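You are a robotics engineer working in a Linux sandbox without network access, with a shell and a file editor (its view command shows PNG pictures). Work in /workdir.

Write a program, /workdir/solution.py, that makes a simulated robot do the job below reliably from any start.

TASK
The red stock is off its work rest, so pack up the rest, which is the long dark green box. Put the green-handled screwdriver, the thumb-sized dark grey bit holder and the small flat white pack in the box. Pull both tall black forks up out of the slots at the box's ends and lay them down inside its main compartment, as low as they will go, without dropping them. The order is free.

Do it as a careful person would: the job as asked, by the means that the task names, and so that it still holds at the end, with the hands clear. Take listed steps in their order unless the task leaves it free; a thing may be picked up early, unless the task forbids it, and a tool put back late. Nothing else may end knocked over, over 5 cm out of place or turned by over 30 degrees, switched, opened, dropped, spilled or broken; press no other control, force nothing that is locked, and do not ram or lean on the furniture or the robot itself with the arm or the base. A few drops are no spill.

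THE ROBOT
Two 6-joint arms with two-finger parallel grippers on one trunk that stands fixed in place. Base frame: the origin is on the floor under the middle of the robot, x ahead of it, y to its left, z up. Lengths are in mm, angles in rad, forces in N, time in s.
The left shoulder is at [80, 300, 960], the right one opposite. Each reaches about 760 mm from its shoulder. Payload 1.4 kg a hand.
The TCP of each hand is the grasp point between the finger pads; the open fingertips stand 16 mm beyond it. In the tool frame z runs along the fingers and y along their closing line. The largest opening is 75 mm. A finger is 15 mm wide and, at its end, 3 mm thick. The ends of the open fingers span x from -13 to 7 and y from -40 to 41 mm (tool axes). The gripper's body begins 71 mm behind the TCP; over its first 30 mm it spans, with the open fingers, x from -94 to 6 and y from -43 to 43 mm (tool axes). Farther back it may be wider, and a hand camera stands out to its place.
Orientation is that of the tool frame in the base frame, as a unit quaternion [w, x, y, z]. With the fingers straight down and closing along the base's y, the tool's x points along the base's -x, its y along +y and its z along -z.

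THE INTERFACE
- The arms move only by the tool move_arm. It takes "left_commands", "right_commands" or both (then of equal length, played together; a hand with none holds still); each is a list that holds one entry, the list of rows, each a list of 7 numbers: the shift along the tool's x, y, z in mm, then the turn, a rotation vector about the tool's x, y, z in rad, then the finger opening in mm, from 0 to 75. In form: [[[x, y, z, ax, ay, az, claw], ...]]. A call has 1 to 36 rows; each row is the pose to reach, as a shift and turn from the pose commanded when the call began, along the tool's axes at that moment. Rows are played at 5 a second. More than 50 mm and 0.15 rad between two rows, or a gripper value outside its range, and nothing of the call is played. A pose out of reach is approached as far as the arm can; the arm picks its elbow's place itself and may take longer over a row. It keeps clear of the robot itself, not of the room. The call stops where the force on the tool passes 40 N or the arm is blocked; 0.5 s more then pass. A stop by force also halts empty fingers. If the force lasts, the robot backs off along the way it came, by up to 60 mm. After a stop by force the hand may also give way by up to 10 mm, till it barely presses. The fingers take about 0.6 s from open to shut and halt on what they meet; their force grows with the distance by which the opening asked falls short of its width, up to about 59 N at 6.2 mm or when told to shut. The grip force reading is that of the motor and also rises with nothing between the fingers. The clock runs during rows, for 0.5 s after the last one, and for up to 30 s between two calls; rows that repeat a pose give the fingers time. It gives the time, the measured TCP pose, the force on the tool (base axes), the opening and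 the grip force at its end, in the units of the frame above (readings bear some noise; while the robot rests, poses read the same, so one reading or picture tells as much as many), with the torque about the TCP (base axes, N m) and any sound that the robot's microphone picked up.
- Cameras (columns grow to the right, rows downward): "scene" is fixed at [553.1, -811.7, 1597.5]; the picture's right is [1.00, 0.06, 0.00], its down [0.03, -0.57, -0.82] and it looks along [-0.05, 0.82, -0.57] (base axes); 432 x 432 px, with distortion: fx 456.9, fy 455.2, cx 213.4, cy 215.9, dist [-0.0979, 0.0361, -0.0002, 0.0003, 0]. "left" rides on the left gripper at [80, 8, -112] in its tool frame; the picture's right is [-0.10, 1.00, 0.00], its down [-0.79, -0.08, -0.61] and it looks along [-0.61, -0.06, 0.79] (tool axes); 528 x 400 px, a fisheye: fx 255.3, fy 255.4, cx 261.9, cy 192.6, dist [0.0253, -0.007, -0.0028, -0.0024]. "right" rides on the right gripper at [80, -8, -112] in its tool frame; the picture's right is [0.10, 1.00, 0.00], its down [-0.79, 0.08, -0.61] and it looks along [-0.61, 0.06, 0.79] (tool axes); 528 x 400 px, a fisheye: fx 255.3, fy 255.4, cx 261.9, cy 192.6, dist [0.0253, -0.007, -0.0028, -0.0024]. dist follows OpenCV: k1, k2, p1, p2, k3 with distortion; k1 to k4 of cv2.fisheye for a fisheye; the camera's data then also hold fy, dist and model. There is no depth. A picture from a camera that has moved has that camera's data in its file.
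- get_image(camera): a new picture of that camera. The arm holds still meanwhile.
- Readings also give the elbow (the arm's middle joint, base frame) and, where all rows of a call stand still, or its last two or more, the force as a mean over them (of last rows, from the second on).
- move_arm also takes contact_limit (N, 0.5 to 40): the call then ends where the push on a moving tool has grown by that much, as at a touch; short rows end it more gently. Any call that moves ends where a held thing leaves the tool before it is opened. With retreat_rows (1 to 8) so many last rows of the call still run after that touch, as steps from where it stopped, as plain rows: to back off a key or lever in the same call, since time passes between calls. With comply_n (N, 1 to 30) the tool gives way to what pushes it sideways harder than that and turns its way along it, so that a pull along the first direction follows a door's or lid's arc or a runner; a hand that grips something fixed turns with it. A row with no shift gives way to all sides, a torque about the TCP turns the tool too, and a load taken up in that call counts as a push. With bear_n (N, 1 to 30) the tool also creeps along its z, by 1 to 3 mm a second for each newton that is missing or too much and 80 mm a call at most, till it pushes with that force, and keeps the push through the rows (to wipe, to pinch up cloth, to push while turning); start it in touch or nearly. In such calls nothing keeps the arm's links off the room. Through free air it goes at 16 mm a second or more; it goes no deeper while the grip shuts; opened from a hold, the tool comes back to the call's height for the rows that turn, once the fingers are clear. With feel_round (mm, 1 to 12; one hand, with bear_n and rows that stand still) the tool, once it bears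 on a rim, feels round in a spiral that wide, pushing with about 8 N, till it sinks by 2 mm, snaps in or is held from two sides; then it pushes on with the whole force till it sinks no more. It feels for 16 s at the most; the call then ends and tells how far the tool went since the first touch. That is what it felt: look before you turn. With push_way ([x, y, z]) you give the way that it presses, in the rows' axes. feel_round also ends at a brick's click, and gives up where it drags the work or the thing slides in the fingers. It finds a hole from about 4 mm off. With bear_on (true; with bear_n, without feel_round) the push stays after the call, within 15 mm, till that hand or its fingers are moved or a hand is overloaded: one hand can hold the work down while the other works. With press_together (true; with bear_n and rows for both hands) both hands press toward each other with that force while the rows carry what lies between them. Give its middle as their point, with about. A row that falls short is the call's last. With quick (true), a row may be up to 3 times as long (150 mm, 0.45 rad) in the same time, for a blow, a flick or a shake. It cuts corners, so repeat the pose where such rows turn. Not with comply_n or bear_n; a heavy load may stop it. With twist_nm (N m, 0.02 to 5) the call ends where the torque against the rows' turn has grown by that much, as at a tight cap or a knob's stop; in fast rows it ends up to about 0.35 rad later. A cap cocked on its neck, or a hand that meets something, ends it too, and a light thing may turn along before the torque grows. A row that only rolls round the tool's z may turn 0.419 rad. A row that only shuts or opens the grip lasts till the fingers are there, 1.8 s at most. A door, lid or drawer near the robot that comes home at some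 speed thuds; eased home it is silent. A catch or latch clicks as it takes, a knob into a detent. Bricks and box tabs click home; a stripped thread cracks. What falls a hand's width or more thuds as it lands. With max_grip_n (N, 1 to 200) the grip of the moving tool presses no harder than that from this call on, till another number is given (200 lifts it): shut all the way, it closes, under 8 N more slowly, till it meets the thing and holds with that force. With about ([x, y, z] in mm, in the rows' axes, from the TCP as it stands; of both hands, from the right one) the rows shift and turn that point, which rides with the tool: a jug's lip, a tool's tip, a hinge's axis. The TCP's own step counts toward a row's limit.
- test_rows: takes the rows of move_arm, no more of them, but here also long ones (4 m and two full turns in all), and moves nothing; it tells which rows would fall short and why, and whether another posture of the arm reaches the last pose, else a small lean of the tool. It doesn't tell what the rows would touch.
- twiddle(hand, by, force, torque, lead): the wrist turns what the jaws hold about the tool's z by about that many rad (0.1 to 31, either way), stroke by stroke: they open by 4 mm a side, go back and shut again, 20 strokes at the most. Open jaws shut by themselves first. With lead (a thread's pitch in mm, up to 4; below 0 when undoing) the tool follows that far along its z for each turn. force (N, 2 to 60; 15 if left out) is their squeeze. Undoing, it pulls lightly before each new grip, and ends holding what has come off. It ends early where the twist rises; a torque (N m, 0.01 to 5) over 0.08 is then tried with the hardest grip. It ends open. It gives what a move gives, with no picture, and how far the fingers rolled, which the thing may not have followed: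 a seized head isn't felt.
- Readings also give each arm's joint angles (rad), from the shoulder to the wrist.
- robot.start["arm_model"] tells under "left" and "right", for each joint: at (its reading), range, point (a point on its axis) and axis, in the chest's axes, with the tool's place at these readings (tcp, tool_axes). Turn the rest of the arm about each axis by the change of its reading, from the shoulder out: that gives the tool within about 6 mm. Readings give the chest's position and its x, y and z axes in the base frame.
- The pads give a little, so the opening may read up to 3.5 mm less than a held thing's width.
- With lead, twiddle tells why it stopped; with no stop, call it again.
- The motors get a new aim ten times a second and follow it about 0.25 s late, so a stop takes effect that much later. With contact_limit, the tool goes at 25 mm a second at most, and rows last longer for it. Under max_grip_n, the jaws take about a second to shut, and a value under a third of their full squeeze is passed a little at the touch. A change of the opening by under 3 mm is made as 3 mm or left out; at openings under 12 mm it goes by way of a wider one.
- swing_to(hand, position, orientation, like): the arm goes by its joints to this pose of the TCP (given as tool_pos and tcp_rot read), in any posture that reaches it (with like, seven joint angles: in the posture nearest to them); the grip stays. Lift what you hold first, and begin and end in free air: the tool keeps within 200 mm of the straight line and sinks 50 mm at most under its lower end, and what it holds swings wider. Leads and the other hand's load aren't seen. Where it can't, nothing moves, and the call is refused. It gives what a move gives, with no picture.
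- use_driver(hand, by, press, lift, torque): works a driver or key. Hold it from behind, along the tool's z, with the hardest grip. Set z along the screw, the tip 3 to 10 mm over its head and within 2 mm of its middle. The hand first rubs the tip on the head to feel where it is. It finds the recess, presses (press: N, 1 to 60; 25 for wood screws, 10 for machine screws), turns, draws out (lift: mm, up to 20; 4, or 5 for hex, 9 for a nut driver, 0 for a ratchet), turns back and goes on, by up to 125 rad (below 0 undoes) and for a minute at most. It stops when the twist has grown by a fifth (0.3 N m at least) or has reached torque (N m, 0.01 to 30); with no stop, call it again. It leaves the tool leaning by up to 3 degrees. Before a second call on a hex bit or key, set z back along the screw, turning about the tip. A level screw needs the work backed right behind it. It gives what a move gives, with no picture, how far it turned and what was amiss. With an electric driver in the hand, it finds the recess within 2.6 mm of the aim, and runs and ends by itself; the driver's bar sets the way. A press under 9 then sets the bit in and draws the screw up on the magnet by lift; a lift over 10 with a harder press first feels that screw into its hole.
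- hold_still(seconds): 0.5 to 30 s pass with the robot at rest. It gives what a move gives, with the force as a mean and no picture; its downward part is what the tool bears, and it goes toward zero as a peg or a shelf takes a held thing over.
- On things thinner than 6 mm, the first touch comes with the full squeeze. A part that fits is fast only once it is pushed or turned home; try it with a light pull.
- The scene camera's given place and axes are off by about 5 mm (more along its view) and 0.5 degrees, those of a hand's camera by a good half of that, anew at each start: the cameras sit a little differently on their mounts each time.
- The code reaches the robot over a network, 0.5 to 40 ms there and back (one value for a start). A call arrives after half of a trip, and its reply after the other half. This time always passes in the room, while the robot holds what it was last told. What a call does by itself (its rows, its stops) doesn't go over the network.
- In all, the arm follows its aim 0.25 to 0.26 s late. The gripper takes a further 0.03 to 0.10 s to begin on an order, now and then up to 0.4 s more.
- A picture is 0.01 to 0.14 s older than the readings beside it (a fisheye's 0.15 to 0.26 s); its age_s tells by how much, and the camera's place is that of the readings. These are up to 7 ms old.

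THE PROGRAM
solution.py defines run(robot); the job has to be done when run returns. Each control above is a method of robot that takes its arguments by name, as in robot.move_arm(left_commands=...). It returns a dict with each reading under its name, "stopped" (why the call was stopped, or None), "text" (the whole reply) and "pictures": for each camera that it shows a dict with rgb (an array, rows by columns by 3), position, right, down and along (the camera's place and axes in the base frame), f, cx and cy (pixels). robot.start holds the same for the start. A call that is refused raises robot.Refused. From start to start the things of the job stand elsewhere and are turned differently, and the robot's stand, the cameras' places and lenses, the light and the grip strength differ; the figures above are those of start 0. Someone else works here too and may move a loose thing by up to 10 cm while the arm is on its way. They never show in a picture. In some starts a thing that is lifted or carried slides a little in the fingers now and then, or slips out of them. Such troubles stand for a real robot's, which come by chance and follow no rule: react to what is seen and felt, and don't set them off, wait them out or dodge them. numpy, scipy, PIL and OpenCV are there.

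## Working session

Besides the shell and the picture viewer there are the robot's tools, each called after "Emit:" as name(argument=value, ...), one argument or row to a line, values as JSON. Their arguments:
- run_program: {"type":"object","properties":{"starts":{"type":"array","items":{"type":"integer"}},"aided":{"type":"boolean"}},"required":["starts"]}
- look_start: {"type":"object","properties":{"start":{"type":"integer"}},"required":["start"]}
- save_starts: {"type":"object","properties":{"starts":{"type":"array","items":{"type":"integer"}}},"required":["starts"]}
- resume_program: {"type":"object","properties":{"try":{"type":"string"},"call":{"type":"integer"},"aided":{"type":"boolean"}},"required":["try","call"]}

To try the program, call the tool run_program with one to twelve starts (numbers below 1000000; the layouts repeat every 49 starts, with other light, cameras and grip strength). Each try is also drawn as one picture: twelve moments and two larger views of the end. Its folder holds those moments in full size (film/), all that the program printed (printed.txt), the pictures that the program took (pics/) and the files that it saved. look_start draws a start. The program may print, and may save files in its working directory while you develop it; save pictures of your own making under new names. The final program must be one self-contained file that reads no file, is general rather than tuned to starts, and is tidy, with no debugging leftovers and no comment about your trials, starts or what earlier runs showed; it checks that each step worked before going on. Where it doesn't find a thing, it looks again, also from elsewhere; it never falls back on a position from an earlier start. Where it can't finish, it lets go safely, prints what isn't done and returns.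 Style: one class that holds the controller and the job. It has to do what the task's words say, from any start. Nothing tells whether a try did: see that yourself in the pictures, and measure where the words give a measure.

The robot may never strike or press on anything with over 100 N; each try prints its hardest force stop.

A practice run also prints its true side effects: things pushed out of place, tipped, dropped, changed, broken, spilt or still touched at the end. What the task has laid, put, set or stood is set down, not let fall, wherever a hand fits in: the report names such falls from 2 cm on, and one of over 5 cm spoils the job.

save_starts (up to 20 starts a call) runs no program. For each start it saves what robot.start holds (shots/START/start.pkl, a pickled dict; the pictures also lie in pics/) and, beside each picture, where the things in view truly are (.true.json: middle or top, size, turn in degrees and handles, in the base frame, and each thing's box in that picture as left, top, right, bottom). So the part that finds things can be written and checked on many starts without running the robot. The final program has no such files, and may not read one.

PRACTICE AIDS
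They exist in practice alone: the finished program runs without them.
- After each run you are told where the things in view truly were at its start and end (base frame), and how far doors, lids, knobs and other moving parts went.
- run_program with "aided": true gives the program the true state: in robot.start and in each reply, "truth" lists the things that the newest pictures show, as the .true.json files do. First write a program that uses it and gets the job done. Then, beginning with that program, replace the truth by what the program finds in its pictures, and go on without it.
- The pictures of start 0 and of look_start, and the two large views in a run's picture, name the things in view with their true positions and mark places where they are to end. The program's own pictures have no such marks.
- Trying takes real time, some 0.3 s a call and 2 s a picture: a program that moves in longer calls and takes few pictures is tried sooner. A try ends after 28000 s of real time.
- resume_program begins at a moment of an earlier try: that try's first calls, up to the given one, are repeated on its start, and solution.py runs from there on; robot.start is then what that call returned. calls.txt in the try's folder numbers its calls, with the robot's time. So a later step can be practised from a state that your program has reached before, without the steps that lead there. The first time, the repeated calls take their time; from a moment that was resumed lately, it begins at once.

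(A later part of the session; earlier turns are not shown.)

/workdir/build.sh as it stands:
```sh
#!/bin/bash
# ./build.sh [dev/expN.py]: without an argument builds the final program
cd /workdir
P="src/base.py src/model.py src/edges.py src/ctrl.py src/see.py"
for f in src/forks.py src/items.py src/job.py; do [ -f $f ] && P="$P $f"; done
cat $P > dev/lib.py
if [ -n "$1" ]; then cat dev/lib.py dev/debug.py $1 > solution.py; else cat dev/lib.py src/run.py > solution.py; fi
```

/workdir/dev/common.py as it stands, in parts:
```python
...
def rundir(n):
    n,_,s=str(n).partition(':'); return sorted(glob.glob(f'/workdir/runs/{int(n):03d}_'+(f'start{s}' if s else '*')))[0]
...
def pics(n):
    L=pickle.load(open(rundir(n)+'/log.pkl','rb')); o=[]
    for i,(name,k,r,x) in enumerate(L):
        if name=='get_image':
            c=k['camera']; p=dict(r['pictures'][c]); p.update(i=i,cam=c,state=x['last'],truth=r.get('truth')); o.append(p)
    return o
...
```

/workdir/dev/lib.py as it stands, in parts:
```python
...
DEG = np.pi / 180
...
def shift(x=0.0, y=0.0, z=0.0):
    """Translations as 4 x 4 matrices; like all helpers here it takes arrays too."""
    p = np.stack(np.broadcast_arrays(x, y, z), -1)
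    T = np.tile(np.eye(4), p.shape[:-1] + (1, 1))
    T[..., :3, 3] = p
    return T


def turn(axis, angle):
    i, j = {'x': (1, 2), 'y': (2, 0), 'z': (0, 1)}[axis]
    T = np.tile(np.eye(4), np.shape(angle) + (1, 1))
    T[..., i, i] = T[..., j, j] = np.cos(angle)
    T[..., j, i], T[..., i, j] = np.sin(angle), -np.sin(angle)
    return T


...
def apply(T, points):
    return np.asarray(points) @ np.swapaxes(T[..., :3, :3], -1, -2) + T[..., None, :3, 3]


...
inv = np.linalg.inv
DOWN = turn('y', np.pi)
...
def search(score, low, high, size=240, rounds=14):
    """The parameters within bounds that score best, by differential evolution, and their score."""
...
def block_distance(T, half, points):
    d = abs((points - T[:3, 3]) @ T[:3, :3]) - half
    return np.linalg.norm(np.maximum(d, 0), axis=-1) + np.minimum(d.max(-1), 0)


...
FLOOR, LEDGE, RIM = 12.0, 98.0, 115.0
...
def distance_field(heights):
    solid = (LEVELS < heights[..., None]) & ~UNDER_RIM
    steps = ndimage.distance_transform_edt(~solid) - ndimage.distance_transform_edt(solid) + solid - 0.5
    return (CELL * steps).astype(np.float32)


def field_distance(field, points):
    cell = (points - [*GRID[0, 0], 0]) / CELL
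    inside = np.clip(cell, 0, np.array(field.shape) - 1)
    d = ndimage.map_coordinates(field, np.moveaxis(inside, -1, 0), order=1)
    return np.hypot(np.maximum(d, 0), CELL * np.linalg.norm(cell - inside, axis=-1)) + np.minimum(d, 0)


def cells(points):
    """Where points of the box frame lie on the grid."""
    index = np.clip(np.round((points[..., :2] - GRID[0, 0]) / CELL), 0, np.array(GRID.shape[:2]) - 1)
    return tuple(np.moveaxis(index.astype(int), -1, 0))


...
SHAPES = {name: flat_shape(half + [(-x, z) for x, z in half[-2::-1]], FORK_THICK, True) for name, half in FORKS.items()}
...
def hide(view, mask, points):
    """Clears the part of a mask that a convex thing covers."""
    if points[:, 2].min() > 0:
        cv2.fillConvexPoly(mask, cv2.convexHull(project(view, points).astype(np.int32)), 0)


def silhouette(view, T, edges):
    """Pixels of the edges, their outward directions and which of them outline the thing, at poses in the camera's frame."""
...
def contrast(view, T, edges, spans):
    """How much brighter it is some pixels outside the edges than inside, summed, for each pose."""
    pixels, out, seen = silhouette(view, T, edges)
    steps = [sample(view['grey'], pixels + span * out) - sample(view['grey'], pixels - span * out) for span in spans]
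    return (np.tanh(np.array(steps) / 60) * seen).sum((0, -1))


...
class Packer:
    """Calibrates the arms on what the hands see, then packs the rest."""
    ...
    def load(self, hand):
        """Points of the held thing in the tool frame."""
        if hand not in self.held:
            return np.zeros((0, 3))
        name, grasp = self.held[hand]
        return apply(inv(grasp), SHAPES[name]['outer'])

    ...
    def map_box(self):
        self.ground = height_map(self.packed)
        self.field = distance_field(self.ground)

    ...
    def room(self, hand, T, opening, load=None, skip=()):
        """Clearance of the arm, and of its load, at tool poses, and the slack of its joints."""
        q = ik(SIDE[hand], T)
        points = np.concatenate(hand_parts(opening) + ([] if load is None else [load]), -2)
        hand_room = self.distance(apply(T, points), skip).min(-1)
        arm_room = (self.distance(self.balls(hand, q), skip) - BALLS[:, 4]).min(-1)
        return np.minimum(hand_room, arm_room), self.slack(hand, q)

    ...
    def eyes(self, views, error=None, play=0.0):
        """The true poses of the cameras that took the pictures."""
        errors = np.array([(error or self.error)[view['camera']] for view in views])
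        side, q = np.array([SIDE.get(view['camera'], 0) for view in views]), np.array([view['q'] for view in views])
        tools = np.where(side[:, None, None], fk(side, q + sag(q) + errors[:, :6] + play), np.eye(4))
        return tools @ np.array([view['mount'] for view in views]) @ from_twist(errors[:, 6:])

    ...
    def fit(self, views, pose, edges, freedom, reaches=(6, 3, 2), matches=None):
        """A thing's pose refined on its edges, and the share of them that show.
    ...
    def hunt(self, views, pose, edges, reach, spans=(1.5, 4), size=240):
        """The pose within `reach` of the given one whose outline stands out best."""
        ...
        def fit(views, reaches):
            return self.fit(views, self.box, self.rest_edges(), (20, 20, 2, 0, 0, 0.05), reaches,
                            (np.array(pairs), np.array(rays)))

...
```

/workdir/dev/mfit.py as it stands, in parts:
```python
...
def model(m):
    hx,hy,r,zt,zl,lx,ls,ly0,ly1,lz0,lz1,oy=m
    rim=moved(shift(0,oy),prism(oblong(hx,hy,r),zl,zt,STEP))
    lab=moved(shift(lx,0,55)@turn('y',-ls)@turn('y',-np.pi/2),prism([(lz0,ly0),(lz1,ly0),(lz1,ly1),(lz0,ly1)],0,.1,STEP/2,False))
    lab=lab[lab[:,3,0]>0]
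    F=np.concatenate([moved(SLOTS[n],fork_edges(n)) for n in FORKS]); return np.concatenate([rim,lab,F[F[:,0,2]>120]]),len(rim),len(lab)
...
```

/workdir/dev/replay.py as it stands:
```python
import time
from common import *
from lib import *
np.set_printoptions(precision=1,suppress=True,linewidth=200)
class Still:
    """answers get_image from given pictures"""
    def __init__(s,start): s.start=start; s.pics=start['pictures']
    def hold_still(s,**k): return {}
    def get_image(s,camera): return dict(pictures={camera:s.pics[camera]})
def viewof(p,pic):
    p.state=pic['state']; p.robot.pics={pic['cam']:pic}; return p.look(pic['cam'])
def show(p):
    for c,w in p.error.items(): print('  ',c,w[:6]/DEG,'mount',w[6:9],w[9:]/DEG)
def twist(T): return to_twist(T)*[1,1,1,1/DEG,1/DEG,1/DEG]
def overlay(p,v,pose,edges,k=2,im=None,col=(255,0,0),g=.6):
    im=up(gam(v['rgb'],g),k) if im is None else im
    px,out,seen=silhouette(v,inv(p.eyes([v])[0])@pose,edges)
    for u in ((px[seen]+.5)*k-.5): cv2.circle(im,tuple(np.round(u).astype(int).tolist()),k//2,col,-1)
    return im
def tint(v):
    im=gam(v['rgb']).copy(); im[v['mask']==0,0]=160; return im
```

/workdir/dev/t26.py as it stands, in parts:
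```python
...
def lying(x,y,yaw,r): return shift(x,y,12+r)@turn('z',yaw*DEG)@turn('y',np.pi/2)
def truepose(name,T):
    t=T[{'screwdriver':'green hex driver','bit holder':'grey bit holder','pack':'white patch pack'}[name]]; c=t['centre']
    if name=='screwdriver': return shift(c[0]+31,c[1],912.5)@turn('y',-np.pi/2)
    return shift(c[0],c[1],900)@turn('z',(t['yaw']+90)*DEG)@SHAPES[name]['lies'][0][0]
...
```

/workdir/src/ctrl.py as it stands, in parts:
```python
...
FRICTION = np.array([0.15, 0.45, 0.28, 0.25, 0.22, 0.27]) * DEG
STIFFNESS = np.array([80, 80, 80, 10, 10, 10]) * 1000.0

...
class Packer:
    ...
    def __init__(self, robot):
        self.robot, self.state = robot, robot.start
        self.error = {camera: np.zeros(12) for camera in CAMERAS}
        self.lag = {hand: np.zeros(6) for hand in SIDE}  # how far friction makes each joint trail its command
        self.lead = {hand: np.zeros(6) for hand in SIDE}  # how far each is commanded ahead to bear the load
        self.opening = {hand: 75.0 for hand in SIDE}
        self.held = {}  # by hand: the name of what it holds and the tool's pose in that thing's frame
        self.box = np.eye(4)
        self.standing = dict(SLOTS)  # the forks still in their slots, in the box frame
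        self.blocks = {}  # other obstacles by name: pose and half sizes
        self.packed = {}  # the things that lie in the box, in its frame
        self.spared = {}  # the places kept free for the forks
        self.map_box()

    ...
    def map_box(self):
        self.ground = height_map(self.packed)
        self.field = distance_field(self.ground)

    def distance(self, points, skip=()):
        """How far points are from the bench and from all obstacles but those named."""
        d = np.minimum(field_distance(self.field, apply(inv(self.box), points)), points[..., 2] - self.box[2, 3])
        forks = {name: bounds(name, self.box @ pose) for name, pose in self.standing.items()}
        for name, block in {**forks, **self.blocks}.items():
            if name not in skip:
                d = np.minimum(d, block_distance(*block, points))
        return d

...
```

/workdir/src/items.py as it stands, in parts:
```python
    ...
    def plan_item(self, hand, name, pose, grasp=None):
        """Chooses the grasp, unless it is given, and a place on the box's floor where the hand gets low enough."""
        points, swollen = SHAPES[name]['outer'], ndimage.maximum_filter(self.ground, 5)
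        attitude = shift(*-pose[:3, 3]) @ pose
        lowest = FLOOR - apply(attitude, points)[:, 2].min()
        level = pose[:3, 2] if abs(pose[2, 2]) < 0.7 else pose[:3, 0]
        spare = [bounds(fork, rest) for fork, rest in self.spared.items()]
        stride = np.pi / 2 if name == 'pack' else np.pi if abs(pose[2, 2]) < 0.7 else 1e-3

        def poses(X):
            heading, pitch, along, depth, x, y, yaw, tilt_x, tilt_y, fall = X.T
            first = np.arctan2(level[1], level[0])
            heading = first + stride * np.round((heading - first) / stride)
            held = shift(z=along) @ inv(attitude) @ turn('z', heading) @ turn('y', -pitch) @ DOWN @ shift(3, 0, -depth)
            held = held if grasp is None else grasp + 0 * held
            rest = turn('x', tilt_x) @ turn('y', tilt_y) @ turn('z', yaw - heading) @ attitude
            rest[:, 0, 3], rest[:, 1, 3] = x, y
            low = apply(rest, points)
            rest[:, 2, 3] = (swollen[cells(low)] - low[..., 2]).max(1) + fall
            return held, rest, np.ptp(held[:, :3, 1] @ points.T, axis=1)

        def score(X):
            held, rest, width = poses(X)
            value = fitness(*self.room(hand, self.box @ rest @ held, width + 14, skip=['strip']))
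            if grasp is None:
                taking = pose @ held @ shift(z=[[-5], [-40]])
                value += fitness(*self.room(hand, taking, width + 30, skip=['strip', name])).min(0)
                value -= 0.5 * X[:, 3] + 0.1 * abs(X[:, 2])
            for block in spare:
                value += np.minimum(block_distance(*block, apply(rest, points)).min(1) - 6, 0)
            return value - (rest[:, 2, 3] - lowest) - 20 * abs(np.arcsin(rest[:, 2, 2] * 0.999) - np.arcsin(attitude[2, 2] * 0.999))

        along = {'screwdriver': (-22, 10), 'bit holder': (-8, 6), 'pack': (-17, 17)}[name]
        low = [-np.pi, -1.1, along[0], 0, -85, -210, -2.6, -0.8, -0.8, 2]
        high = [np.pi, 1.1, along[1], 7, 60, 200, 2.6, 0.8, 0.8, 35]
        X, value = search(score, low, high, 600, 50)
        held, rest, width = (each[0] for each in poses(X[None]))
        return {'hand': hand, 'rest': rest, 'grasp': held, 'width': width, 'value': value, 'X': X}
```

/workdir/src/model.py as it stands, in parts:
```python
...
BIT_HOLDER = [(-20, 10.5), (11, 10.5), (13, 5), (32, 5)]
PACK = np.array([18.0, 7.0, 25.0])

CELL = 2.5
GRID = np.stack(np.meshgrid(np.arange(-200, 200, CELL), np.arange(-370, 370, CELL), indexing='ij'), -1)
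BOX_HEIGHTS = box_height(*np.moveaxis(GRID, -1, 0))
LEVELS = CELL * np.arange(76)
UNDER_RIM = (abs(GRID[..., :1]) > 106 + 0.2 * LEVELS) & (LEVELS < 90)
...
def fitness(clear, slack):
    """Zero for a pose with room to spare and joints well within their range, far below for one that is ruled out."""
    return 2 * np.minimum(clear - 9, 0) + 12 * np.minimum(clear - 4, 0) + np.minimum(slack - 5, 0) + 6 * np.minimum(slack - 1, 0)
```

```bash
cd /workdir; cat > dev/t27.py <<'E'
from t26 import *
d,T=load(14); p=Packer(Still(d))
p.packed={'degreaser':lying(24.8,1.6,26,26),'oil can':lying(0,112.5,-93,30.5)}; p.map_box()
pts=SHAPES['screwdriver']['outer'][::2]
for b,hand in [((680,110),'left'),((680,-90),'right'),((680,10),'left'),((680,10),'right'),((630,60),'left'),((630,-40),'right')][int(sys.argv[1])::2]:
    p.box=shift(*b,900)
    for z in (28,40):
      for x,y in ((-70,-90),(-40,-90),(-10,-90),(20,-90),(-65,20),(-55,50),(-60,120)):
        def pose(X):
            R=shift(x,y,z)@turn('z',X[:,0])@turn('y',np.pi/2)@turn('z',X[:,1])
            return R,p.box@R@shift(z=X[:,3])@turn('y',np.pi/2+X[:,2])@turn('z',np.pi)@shift(3,0,-7)
        def score(X):
            R,H=pose(X); c,s=p.room(hand,H,38.); own=field_distance(p.field,apply(R,pts)).min(1)
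            return np.minimum(c,15)+np.minimum(s-3,0)+2*np.minimum(own-2,0)
        X,v=search(score,(-np.pi,-1.2,-1.1,-25),(np.pi,1.2,1.1,10),200,22); R,H=pose(X[None])
        print(b,hand,'z',z,'at',x,y,'clear %.0f'%v,'shaft az, spin, pitch',X[:3]/DEG,'along %.0f'%X[3],'cam side shaft' if (H[0,:3,0]@R[0,:3,2])>0 else 'flip',flush=True)
E
cd dev; (OMP_NUM_THREADS=1 python3 t27.py 0 > /tmp/a0 & OMP_NUM_THREADS=1 python3 t27.py 1 > /tmp/a1; wait); cat /tmp/a0 /tmp/a1 | awk '$10>0'
```

```text
(680, 110) left z 40 at -10 -90 clear 7 shaft az, spin, pitch [-80.9  33.4 -19.5] along -3 cam side shaft
(680, 110) left z 40 at 20 -90 clear 6 shaft az, spin, pitch [-92.   49.8   0. ] along 9 cam side shaft
(630, 60) left z 28 at -40 -90 clear 2 shaft az, spin, pitch [104.6  -4.   50.5] along -10 cam side shaft
(630, 60) left z 28 at -65 20 clear 2 shaft az, spin, pitch [-92.    4.5 -23.9] along -25 cam side shaft
(630, 60) left z 28 at -55 50 clear 1 shaft az, spin, pitch [99.1 -7.8 31. ] along -25 cam side shaft
(630, 60) left z 28 at -60 120 clear 3 shaft az, spin, pitch [-90.5   6.3  -7.6] along -10 cam side shaft
(630, 60) left z 40 at -40 -90 clear 11 shaft az, spin, pitch [ 97.9 -11.8  51.5] along -25 cam side shaft
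(630, 60) left z 40 at -10 -90 clear 9 shaft az, spin, pitch [-99.8  35.9  -0.1] along -5 cam side shaft
(630, 60) left z 40 at 20 -90 clear 7 shaft az, spin, pitch [-92.8  44.7  -0.3] along 10 cam side shaft
(630, 60) left z 40 at -65 20 clear 4 shaft az, spin, pitch [ 77.3 -13.1  36.4] along 10 cam side shaft
(630, 60) left z 40 at -55 50 clear 7 shaft az, spin, pitch [ 78.  -13.9  34.6] along -17 cam side shaft
(630, 60) left z 40 at -60 120 clear 5 shaft az, spin, pitch [-85.2   7.1  -2.2] along -18 cam side shaft
(680, -90) right z 40 at -40 -90 clear 7 shaft az, spin, pitch [110.  -27.7   3.5] along -25 cam side shaft
(680, -90) right z 40 at -10 -90 clear 9 shaft az, spin, pitch [-95.7  35.2   1. ] along 10 cam side shaft
(680, -90) right z 40 at 20 -90 clear 8 shaft az, spin, pitch [-67.8  36.4   0.3] along -6 cam side shaft
(680, 10) right z 40 at -40 -90 clear 4 shaft az, spin, pitch [108.8 -31.8  -2.8] along -25 cam side shaft
(680, 10) right z 40 at -10 -90 clear 6 shaft az, spin, pitch [-110.6   31.9   33.1] along -13 cam side shaft
(680, 10) right z 40 at 20 -90 clear 9 shaft az, spin, pitch [-130.6   20.    52.6] along -12 cam side shaft
(630, -40) right z 28 at -40 -90 clear 2 shaft az, spin, pitch [ 95.  -14.9   0.1] along -2 cam side shaft
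(630, -40) right z 28 at -10 -90 clear 3 shaft az, spin, pitch [-121.7   -0.1   42.6] along -17 cam side shaft
(630, -40) right z 28 at -55 50 clear 1 shaft az, spin, pitch [-93.    5.4  49.3] along 1 cam side shaft
(630, -40) right z 40 at -40 -90 clear 14 shaft az, spin, pitch [ 95.4 -15.3  -0.7] along -25 cam side shaft
(630, -40) right z 40 at -10 -90 clear 11 shaft az, spin, pitch [-80.7  25.2   0.2] along 10 cam side shaft
(630, -40) right z 40 at 20 -90 clear 15 shaft az, spin, pitch [-132.8   -0.3   49.6] along -24 cam side shaft
(630, -40) right z 40 at -55 50 clear 4 shaft az, spin, pitch [115.9 -27.2 -11.5] along -23 cam side shaft
```

```bash
cd /workdir; python3 - <<'E'
s=open('src/items.py').read()
s=s.replace("points, swollen = SHAPES[name]['outer'], ndimage.maximum_filter(self.ground, 5)\n","points = SHAPES[name]['outer']\n")
s=s.replace('''            rest[:, 0, 3], rest[:, 1, 3] = x, y
            low = apply(rest, points)
            rest[:, 2, 3] = (swollen[cells(low)] - low[..., 2]).max(1) + fall
''','''            rest[:, :3, 3] = np.c_[x, y, FLOOR + fall - apply(rest, points)[..., 2].min(1)]
''')
s=s.replace('''            for block in spare:
                value += np.minimum(block_distance(*block, apply(rest, points)).min(1) - 6, 0)
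''','''            value += 3 * np.minimum(field_distance(self.field, apply(rest, points)).min(1) - 7, 0)
            value += 2 * np.minimum(field_distance(self.field, apply(rest, points) * [1, 1, 0] + [0, 0, 20]).min(1), 0)
            for block in spare:
                value += np.minimum(block_distance(*block, rest[:, :3, 3]) - 20, 0)
''')
s=s.replace("0.8, 0.8, 35]","0.8, 0.8, 25]").replace("-0.8, -0.8, 2]","-0.8, -0.8, 1]").replace("search(score, low, high, 600, 50)","search(score, low, high, 400, 50)")
open('src/items.py','w').write(s)
s=open('src/ctrl.py').read()
s=s.replace("self.field = distance_field(self.ground)","self.field = distance_field(self.ground - GRAZE * (self.ground == FLOOR))")
s=s.replace("points[..., 2] - self.box[2, 3])","points[..., 2] - self.box[2, 3] + GRAZE)")
s=s.replace("STIFFNESS = ","GRAZE = 7.5  # bench and floor count as this much lower, since a fingertip may graze them\nSTIFFNESS = ")
open('src/ctrl.py','w').write(s)
E
./build.sh dev/exp4.py; cd dev; (OMP_NUM_THREADS=1 python3 t26.py 0 screwdriver > /tmp/a0 & OMP_NUM_THREADS=1 python3 t26.py 1 screwdriver > /tmp/a1; wait); cat /tmp/a0 /tmp/a1
```

```text
14 [680. 110.] scre l  -53 along  -5 depth 7 fall 11 w 25 [-72. 137.  35.] axis az  179 el  -4 pick tilt 22 place tilt 26 room [6. 4.] 12s
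14 [680. 110.] scre r -984 along  10 depth 7 fall  2 w 25 [ -84. -121.   35.] axis az  148 el  16 pick tilt 63 place tilt 55 room [-2. 25.] 14s
9 [680. 160.] scre l  -54 along -17 depth 6 fall  1 w 25 [-82. 116.  36.] axis az  179 el -12 pick tilt 15 place tilt 27 room [8. 5.] 8s
9 [680. 160.] scre r -1472 along  10 depth 7 fall  2 w 25 [-73. -97.  41.] axis az  -98 el  27 pick tilt 54 place tilt 45 room [-3. 23.] 8s
3 [630.  60.] scre l  -31 along   4 depth 7 fall 10 w 25 [ 48. -84.  35.] axis az -138 el  -0 pick tilt 46 place tilt 60 room [5. 6.] 10s
3 [630.  60.] scre r -281 along  10 depth 7 fall 24 w 25 [-61. -31.  50.] axis az  -85 el   4 pick tilt 50 place tilt 47 room [5. 7.] 9s
11 [680. -90.] scre l  -70 along -21 depth 7 fall 21 w 25 [-76. 141.  53.] axis az  177 el -10 pick tilt 30 place tilt 41 room [9. 5.] 12s
11 [680. -90.] scre r  -49 along  10 depth 7 fall 16 w 25 [ -53. -129.   41.] axis az -176 el  -0 pick tilt 29 place tilt 29 room [8. 8.] 9s
0 [630. -40.] scre l  -46 along  -0 depth 6 fall  5 w 25 [-72. 141.  29.] axis az -180 el  -0 pick tilt 20 place tilt 22 room [5. 7.] 10s
0 [630. -40.] scre r  -43 along  10 depth 7 fall  1 w 25 [  38. -116.   30.] axis az  139 el   9 pick tilt 32 place tilt 29 room [9. 4.] 10s
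37 [680.  10.] scre l  -59 along  -9 depth 7 fall 12 w 25 [-73. 144.  38.] axis az  179 el  -6 pick tilt 23 place tilt 31 room [4. 6.] 10s
37 [680.  10.] scre r  -64 along  10 depth 7 fall  1 w 25 [ 51. -62.  33.] axis az -114 el  14 pick tilt 40 place tilt 50 room [7. 9.] 8s
```

```bash
cd /workdir; cat > src/items.py <<'E'

    # The small things

    def plan_item(self, hand, name, pose, grasp=None):
        """Chooses the grasp, unless it is given, and a place on the box's floor where the hand gets low enough."""
        points, swollen = SHAPES[name]['outer'], ndimage.maximum_filter(self.ground, 5)
        attitude = shift(*-pose[:3, 3]) @ pose
        lowest = FLOOR - apply(attitude, points)[:, 2].min()
        upright = abs(pose[2, 2]) > 0.7
        level = np.arctan2(*pose[1::-1, 0 if upright else 2])
        stride = np.pi / 2 if name == 'pack' else 1e-3 if upright else np.pi

        def poses(X):
            heading, pitch, along, depth, x, y, yaw, tilt_x, tilt_y, fall = X.T
            heading = level + stride * np.round((heading - level) / stride)
            held = shift(z=along) @ inv(attitude) @ turn('z', heading) @ turn('y', -pitch) @ DOWN @ shift(3, 0, -depth)
            held = held if grasp is None else grasp + 0 * held
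            rest = turn('x', tilt_x) @ turn('y', tilt_y) @ turn('z', yaw - heading) @ attitude
            rest[:, :3, 3] = np.c_[x, y, FLOOR + fall - apply(rest, points)[..., 2].min(1)]
            return held, rest, np.ptp(held[:, :3, 1] @ points.T, axis=1)

        def score(X):
            held, rest, width = poses(X)
            value = fitness(*self.room(hand, self.box @ rest @ held, width + 14, skip=['strip']))
            if grasp is None:
                value += fitness(*self.room(hand, pose @ held, width + 30, skip=['strip', name]))
                value -= 0.5 * X[:, 3] + 0.1 * abs(X[:, 2])
            spots = apply(rest, points)
            value -= 2 * np.maximum(swollen[cells(spots)] - spots[..., 2], 0).max(1) + 40 * (swollen[cells(spots)] > 30).mean(1)
            return value - (rest[:, 2, 3] - lowest) - 20 * abs(np.arcsin(rest[:, 2, 2] * 0.999) - np.arcsin(attitude[2, 2] * 0.999))

        along, x, y = STOWING[name]
        low, high = np.array([(-np.pi, np.pi), (-1.1, 1.1), along, (0, 7), x, y, (-2.6, 2.6), (-0.8, 0.8), (-0.8, 0.8), (1, 28)]).T
        X, value = search(score, low, high, 320, 50)
        held, rest, width = (each[0] for each in poses(X[None]))
        return {'hand': hand, 'rest': rest, 'grasp': held, 'width': width, 'value': value, 'X': X}
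E
python3 - <<'E'
s=open('/workdir/src/model.py').read()
s=s.replace('''PACK = np.array([18.0, 7.0, 25.0])
''','''PACK = np.array([18.0, 7.0, 25.0])
# Where each may be held along its length, and put across and along the box. The screwdriver needs the open
# middle, where the forks will slope over it; the others fit beside the near wall.
STOWING = {'screwdriver': [(-22, 10), (-45, 35), (-110, -75)], 'bit holder': [(-8, 6), (-85, -45), (-210, 190)],
           'pack': [(-17, 17), (-85, -45), (-210, 190)]}
''')
open('/workdir/src/model.py','w').write(s)
s=open('/workdir/src/ctrl.py').read()
s=s.replace("        self.spared = {}  # the places kept free for the forks\n","")
open('/workdir/src/ctrl.py','w').write(s)
E
./build.sh dev/exp4.py; cd dev; (OMP_NUM_THREADS=1 python3 t26.py 0 screwdriver > /tmp/a0 & OMP_NUM_THREADS=1 python3 t26.py 1 screwdriver > /tmp/a1; wait); cat /tmp/a0 /tmp/a1
```

```text
14 [680. 110.] scre l  -20 along  -6 depth 7 fall 10 w 25 [ -13. -108.   33.] axis az  110 el  -2 pick tilt 50 place tilt 55 room [8. 5.] 4s
14 [680. 110.] scre r -1009 along  10 depth 7 fall 23 w 25 [ -42. -109.   64.] axis az  167 el  33 pick tilt 63 place tilt 38 room [-2.  6.] 4s
9 [680. 160.] scre l  -14 along   6 depth 7 fall  9 w 25 [ -1. -98.  34.] axis az  -95 el   0 pick tilt  0 place tilt 39 room [9. 5.] 4s
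9 [680. 160.] scre r -1466 along  -8 depth 7 fall 28 w 25 [-36. -76.  61.] axis az  -84 el -11 pick tilt 56 place tilt 72 room [4. 2.] 4s
3 [630.  60.] scre l  -33 along  10 depth 7 fall  1 w 25 [  33. -110.   35.] axis az   99 el  18 pick tilt 48 place tilt 50 room [9. 4.] 4s
3 [630.  60.] scre r -273 along  10 depth 7 fall  1 w 25 [ 26. -75.  34.] axis az -111 el  16 pick tilt 48 place tilt 46 room [9. 7.] 4s
11 [680. -90.] scre l -123 along  10 depth 7 fall 20 w 25 [-45. -75. 120.] axis az  163 el -58 pick tilt 17 place tilt 76 room [9. 5.] 4s
11 [680. -90.] scre r  -16 along  -1 depth 7 fall  7 w 25 [ 23. -75.  31.] axis az -126 el  -1 pick tilt 50 place tilt 53 room [9. 9.] 4s
0 [630. -40.] scre l  -48 along -14 depth 7 fall  7 w 25 [-38. -76.  49.] axis az  100 el -16 pick tilt 46 place tilt 62 room [5. 5.] 4s
0 [630. -40.] scre r  -10 along   0 depth 7 fall  2 w 25 [ 35. -75.  26.] axis az -131 el   0 pick tilt 48 place tilt 48 room [9. 7.] 4s
37 [680.  10.] scre l  -60 along -12 depth 7 fall 20 w 25 [  -7. -102.   62.] axis az  116 el -16 pick tilt 50 place tilt 71 room [6. 5.] 4s
37 [680.  10.] scre r  -65 along   9 depth 7 fall  9 w 25 [ 30. -79.  35.] axis az -107 el   5 pick tilt 39 place tilt 46 room [9. 6.] 4s
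```

```bash
cd /workdir; python3 - <<'E'
s=open('src/items.py').read()
s=s.replace("heading, pitch, along, depth, x, y, yaw, tilt_x, tilt_y, fall = X.T","heading, pitch, along, depth, x, y, yaw, tilt_x, tilt_y, fall, lean = X.T")
s=s.replace('''            held = shift(z=along) @ inv(attitude) @ turn('z', heading) @ turn('y', -pitch) @ DOWN @ shift(3, 0, -depth)
''','''            tool = turn('z', heading) @ turn('x', lean * (stride == np.pi)) @ turn('y', -pitch) @ DOWN
            held = shift(z=along) @ inv(attitude) @ tool @ shift(3, 0, -depth)
''')
s=s.replace("(1, 28)]).T","(1, 28),\n                              (-0.5, 0.5)]).T").replace("width + 30, skip","width + 26, skip")
open('src/items.py','w').write(s)
E
./build.sh dev/exp4.py; cd dev; (OMP_NUM_THREADS=1 python3 t26.py 0 screwdriver > /tmp/a0 & OMP_NUM_THREADS=1 python3 t26.py 1 screwdriver > /tmp/a1; wait); cat /tmp/a0 /tmp/a1
cat > t28.py <<'E'
from t26 import *
for run in ['9:5','9:11','9:14','10'][int(sys.argv[1])::2]:
    L=log(run); n=int(rundir(run).split('start')[1]); d,T=load(n)
    p=Packer(Still(d)); k=min(51,len(L)-1); p.error=L[k][3]['error']; p.box=L[k][3]['box']
    import pickle
    off=p.box[:2,3]-T['green range box']['centre'][:2]
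    V=[viewof(p,pic) for pic in pics(run) if pic['cam']!='scene' and pic['i']<51]
    E=inv(p.box)@p.eyes(V); print(run,'off',off,len(V))
    for v,e in zip(V,p.eyes(V)):
        hide(v,v['mask'],apply(inv(e)@p.box,[(x,y,z) for x,z in((-104,0),(-134,112),(134,112),(104,0)) for y in(-295,295)]))
    for name in ('screwdriver','bit holder','pack'):
        tp=truepose(name,T)
        for attitude,edges in SHAPES[name]['lies']:
            t=time.time()
            W=V[-2:]+V[5:7]
            pose=p.hunt(W,p.box@shift(-225,-40),edges[::2],(110,350,0,0,0,np.pi),(2,5),800)
            pose,share=p.fit(W,pose,edges,(3,3,1,0,0,.1),(4,2))
            to=inv(p.eyes(W))@pose
            c=[(contrast(v,M,edges,(1.5,))/max(silhouette(v,M,edges)[2].sum(),1),silhouette(v,M,edges)[2].sum()) for v,M in zip(W,to)]
            print('  ',name,len(edges),'share %.2f'%share,'err',(pose@attitude)[:3,3]-tp[:3,3]-np.r_[off,0],' '.join('%.2f/%d'%x for x in c),'%.0fs'%(time.time()-t),flush=True)
E
(OMP_NUM_THREADS=1 python3 t28.py 0 > /tmp/a0 2>&1 & OMP_NUM_THREADS=1 python3 t28.py 1 > /tmp/a1 2>&1; wait); cat /tmp/a0 /tmp/a1
```

```text
14 [680. 110.] scre l  -17 along   5 depth 6 fall  8 w 25 [  4. -96.  36.] axis az  -99 el   6 pick tilt  2 place tilt 44 room [9. 5.] 4s
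14 [680. 110.] scre r -474 along  10 depth 7 fall  3 w 24 [-29. -87.  28.] axis az  130 el   2 pick tilt 50 place tilt 78 room [-3. 32.] 4s
9 [680. 160.] scre l  -14 along   6 depth 7 fall  9 w 25 [ -1. -95.  34.] axis az  -92 el   1 pick tilt  2 place tilt 40 room [9. 7.] 4s
9 [680. 160.] scre r -737 along  10 depth 7 fall  3 w 24 [ -42. -106.   27.] axis az  116 el  -2 pick tilt 39 place tilt 72 room [-3. 15.] 4s
3 [630.  60.] scre l  -14 along   5 depth 7 fall 10 w 25 [ -1. -94.  34.] axis az  -98 el   0 pick tilt  2 place tilt 40 room [9. 6.] 4s
3 [630.  60.] scre r  -60 along   9 depth 7 fall  1 w 25 [  35. -110.   35.] axis az  136 el  19 pick tilt 46 place tilt 45 room [9. 8.] 4s
11 [680. -90.] scre l -125 along   8 depth 7 fall 20 w 25 [-45. -75. 120.] axis az  160 el -58 pick tilt 18 place tilt 77 room [9. 5.] 4s
11 [680. -90.] scre r  -16 along  -1 depth 7 fall  7 w 25 [ 26. -80.  31.] axis az -129 el  -0 pick tilt 50 place tilt 51 room [9. 5.] 4s
0 [630. -40.] scre l  -49 along -14 depth 6 fall 18 w 25 [ -17. -100.   50.] axis az  111 el -10 pick tilt 50 place tilt 65 room [6. 4.] 4s
0 [630. -40.] scre r  -11 along  -0 depth 7 fall  2 w 25 [ 32. -77.  27.] axis az -128 el   0 pick tilt 48 place tilt 48 room [9. 7.] 4s
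37 [680.  10.] scre l  -63 along -19 depth 7 fall 14 w 25 [-15. -99.  59.] axis az  114 el -18 pick tilt 49 place tilt 70 room [4. 3.] 4s
37 [680.  10.] scre r  -27 along   8 depth 7 fall 12 w 25 [ 35. -75.  36.] axis az -129 el  -1 pick tilt 51 place tilt 58 room [ 9. 20.] 4s
9:5 off [0. 0.] 14
   screwdriver 312 share 0.16 err [-3.9  0.5  0.1] 0.39/50 0.28/54 -0.08/5 0.07/36 5s
   bit holder 96 share 0.27 err [19.1 16.9 -0.1] 0.78/24 0.36/24 -0.03/14 -0.01/24 1s
   bit holder 96 share 0.26 err [-44.3 119.8  -9.5] 0.57/24 0.31/24 0.00/0 -0.04/14 1s
   pack 52 share 0.00 err [ 53.8 228.9   0. ] 0.23/26 0.08/26 0.04/3 0.07/26 1s
   pack 88 share 0.11 err [ 44.  263.2 -18. ] 0.23/44 0.06/44 0.10/11 0.13/44 1s
   pack 68 share 0.14 err [ 56.6 241.4  -6.9] 0.38/34 -0.00/34 0.10/9 0.12/34 1s
9:14 off [0. 0.] 14
   screwdriver 312 share 0.27 err [ -76.5 -229.5    0.3] 0.00/0 0.28/54 0.00/0 0.29/50 4s
   bit holder 96 share 0.00 err [26.1 39.3  0. ] 0.00/0 0.69/24 0.00/0 0.00/0 1s
   bit holder 96 share 0.54 err [27.6 40.9 -9.3] 0.00/0 0.68/24 0.00/0 0.00/0 1s
   pack 52 share 0.24 err [22.7 19.7  0. ] 0.10/18 0.38/26 0.00/0 0.00/0 1s
   pack 88 share 0.16 err [  1. 563. -18.] 0.00/0 0.45/44 0.02/44 0.00/0 1s
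   pack 68 share 0.20 err [33.3 29.4 -7. ] 0.16/30 0.31/34 0.00/0 0.00/0 1s
9:11 off [0. 0.] 14
   screwdriver 312 share 0.13 err [ -3.  -68.   -0.4] 0.00/0 0.35/52 0.00/0 0.17/54 5s
   bit holder 96 share 0.38 err [ -2.  -13.9   0.1] 0.00/0 0.35/24 0.00/0 0.68/24 1s
   bit holder 96 share 0.00 err [ -7.3 -20.1  -9.5] 0.00/0 0.19/24 0.00/0 0.37/24 1s
   pack 52 share 0.71 err [-1.9  0.8  0.1] 0.34/26 0.64/26 0.00/0 0.00/0 1s
   pack 88 share 0.22 err [-26.1  46.9 -18.2] 0.30/44 0.26/44 0.00/0 -0.03/17 1s
   pack 68 share 0.21 err [ 18.  206.8  -6.9] 0.00/0 0.34/34 0.00/0 0.13/34 1s
10 off [-5.1 -8.2] 14
   screwdriver 312 share 0.23 err [-81.3 136.9   0.1] 0.35/18 0.55/36 0.36/52 0.00/0 7s
   bit holder 96 share 0.00 err [  14.2 -132.6    0. ] 0.19/24 0.00/0 0.00/0 0.23/24 2s
   bit holder 96 share 0.00 err [  16.  -139.    -9.5] 0.21/24 0.00/0 0.00/0 0.32/24 2s
   pack 52 share 0.87 err [-8.6  4.8  0.2] 0.64/26 0.00/0 0.00/0 0.61/26 1s
   pack 88 share 0.18 err [-92.3 567.5 -18. ] 0.15/34 0.27/44 0.28/44 0.00/0 1s
   pack 68 share 0.23 err [-95.2 558.4  -7.1] 0.08/34 0.33/34 0.36/34 0.00/0 1s
```

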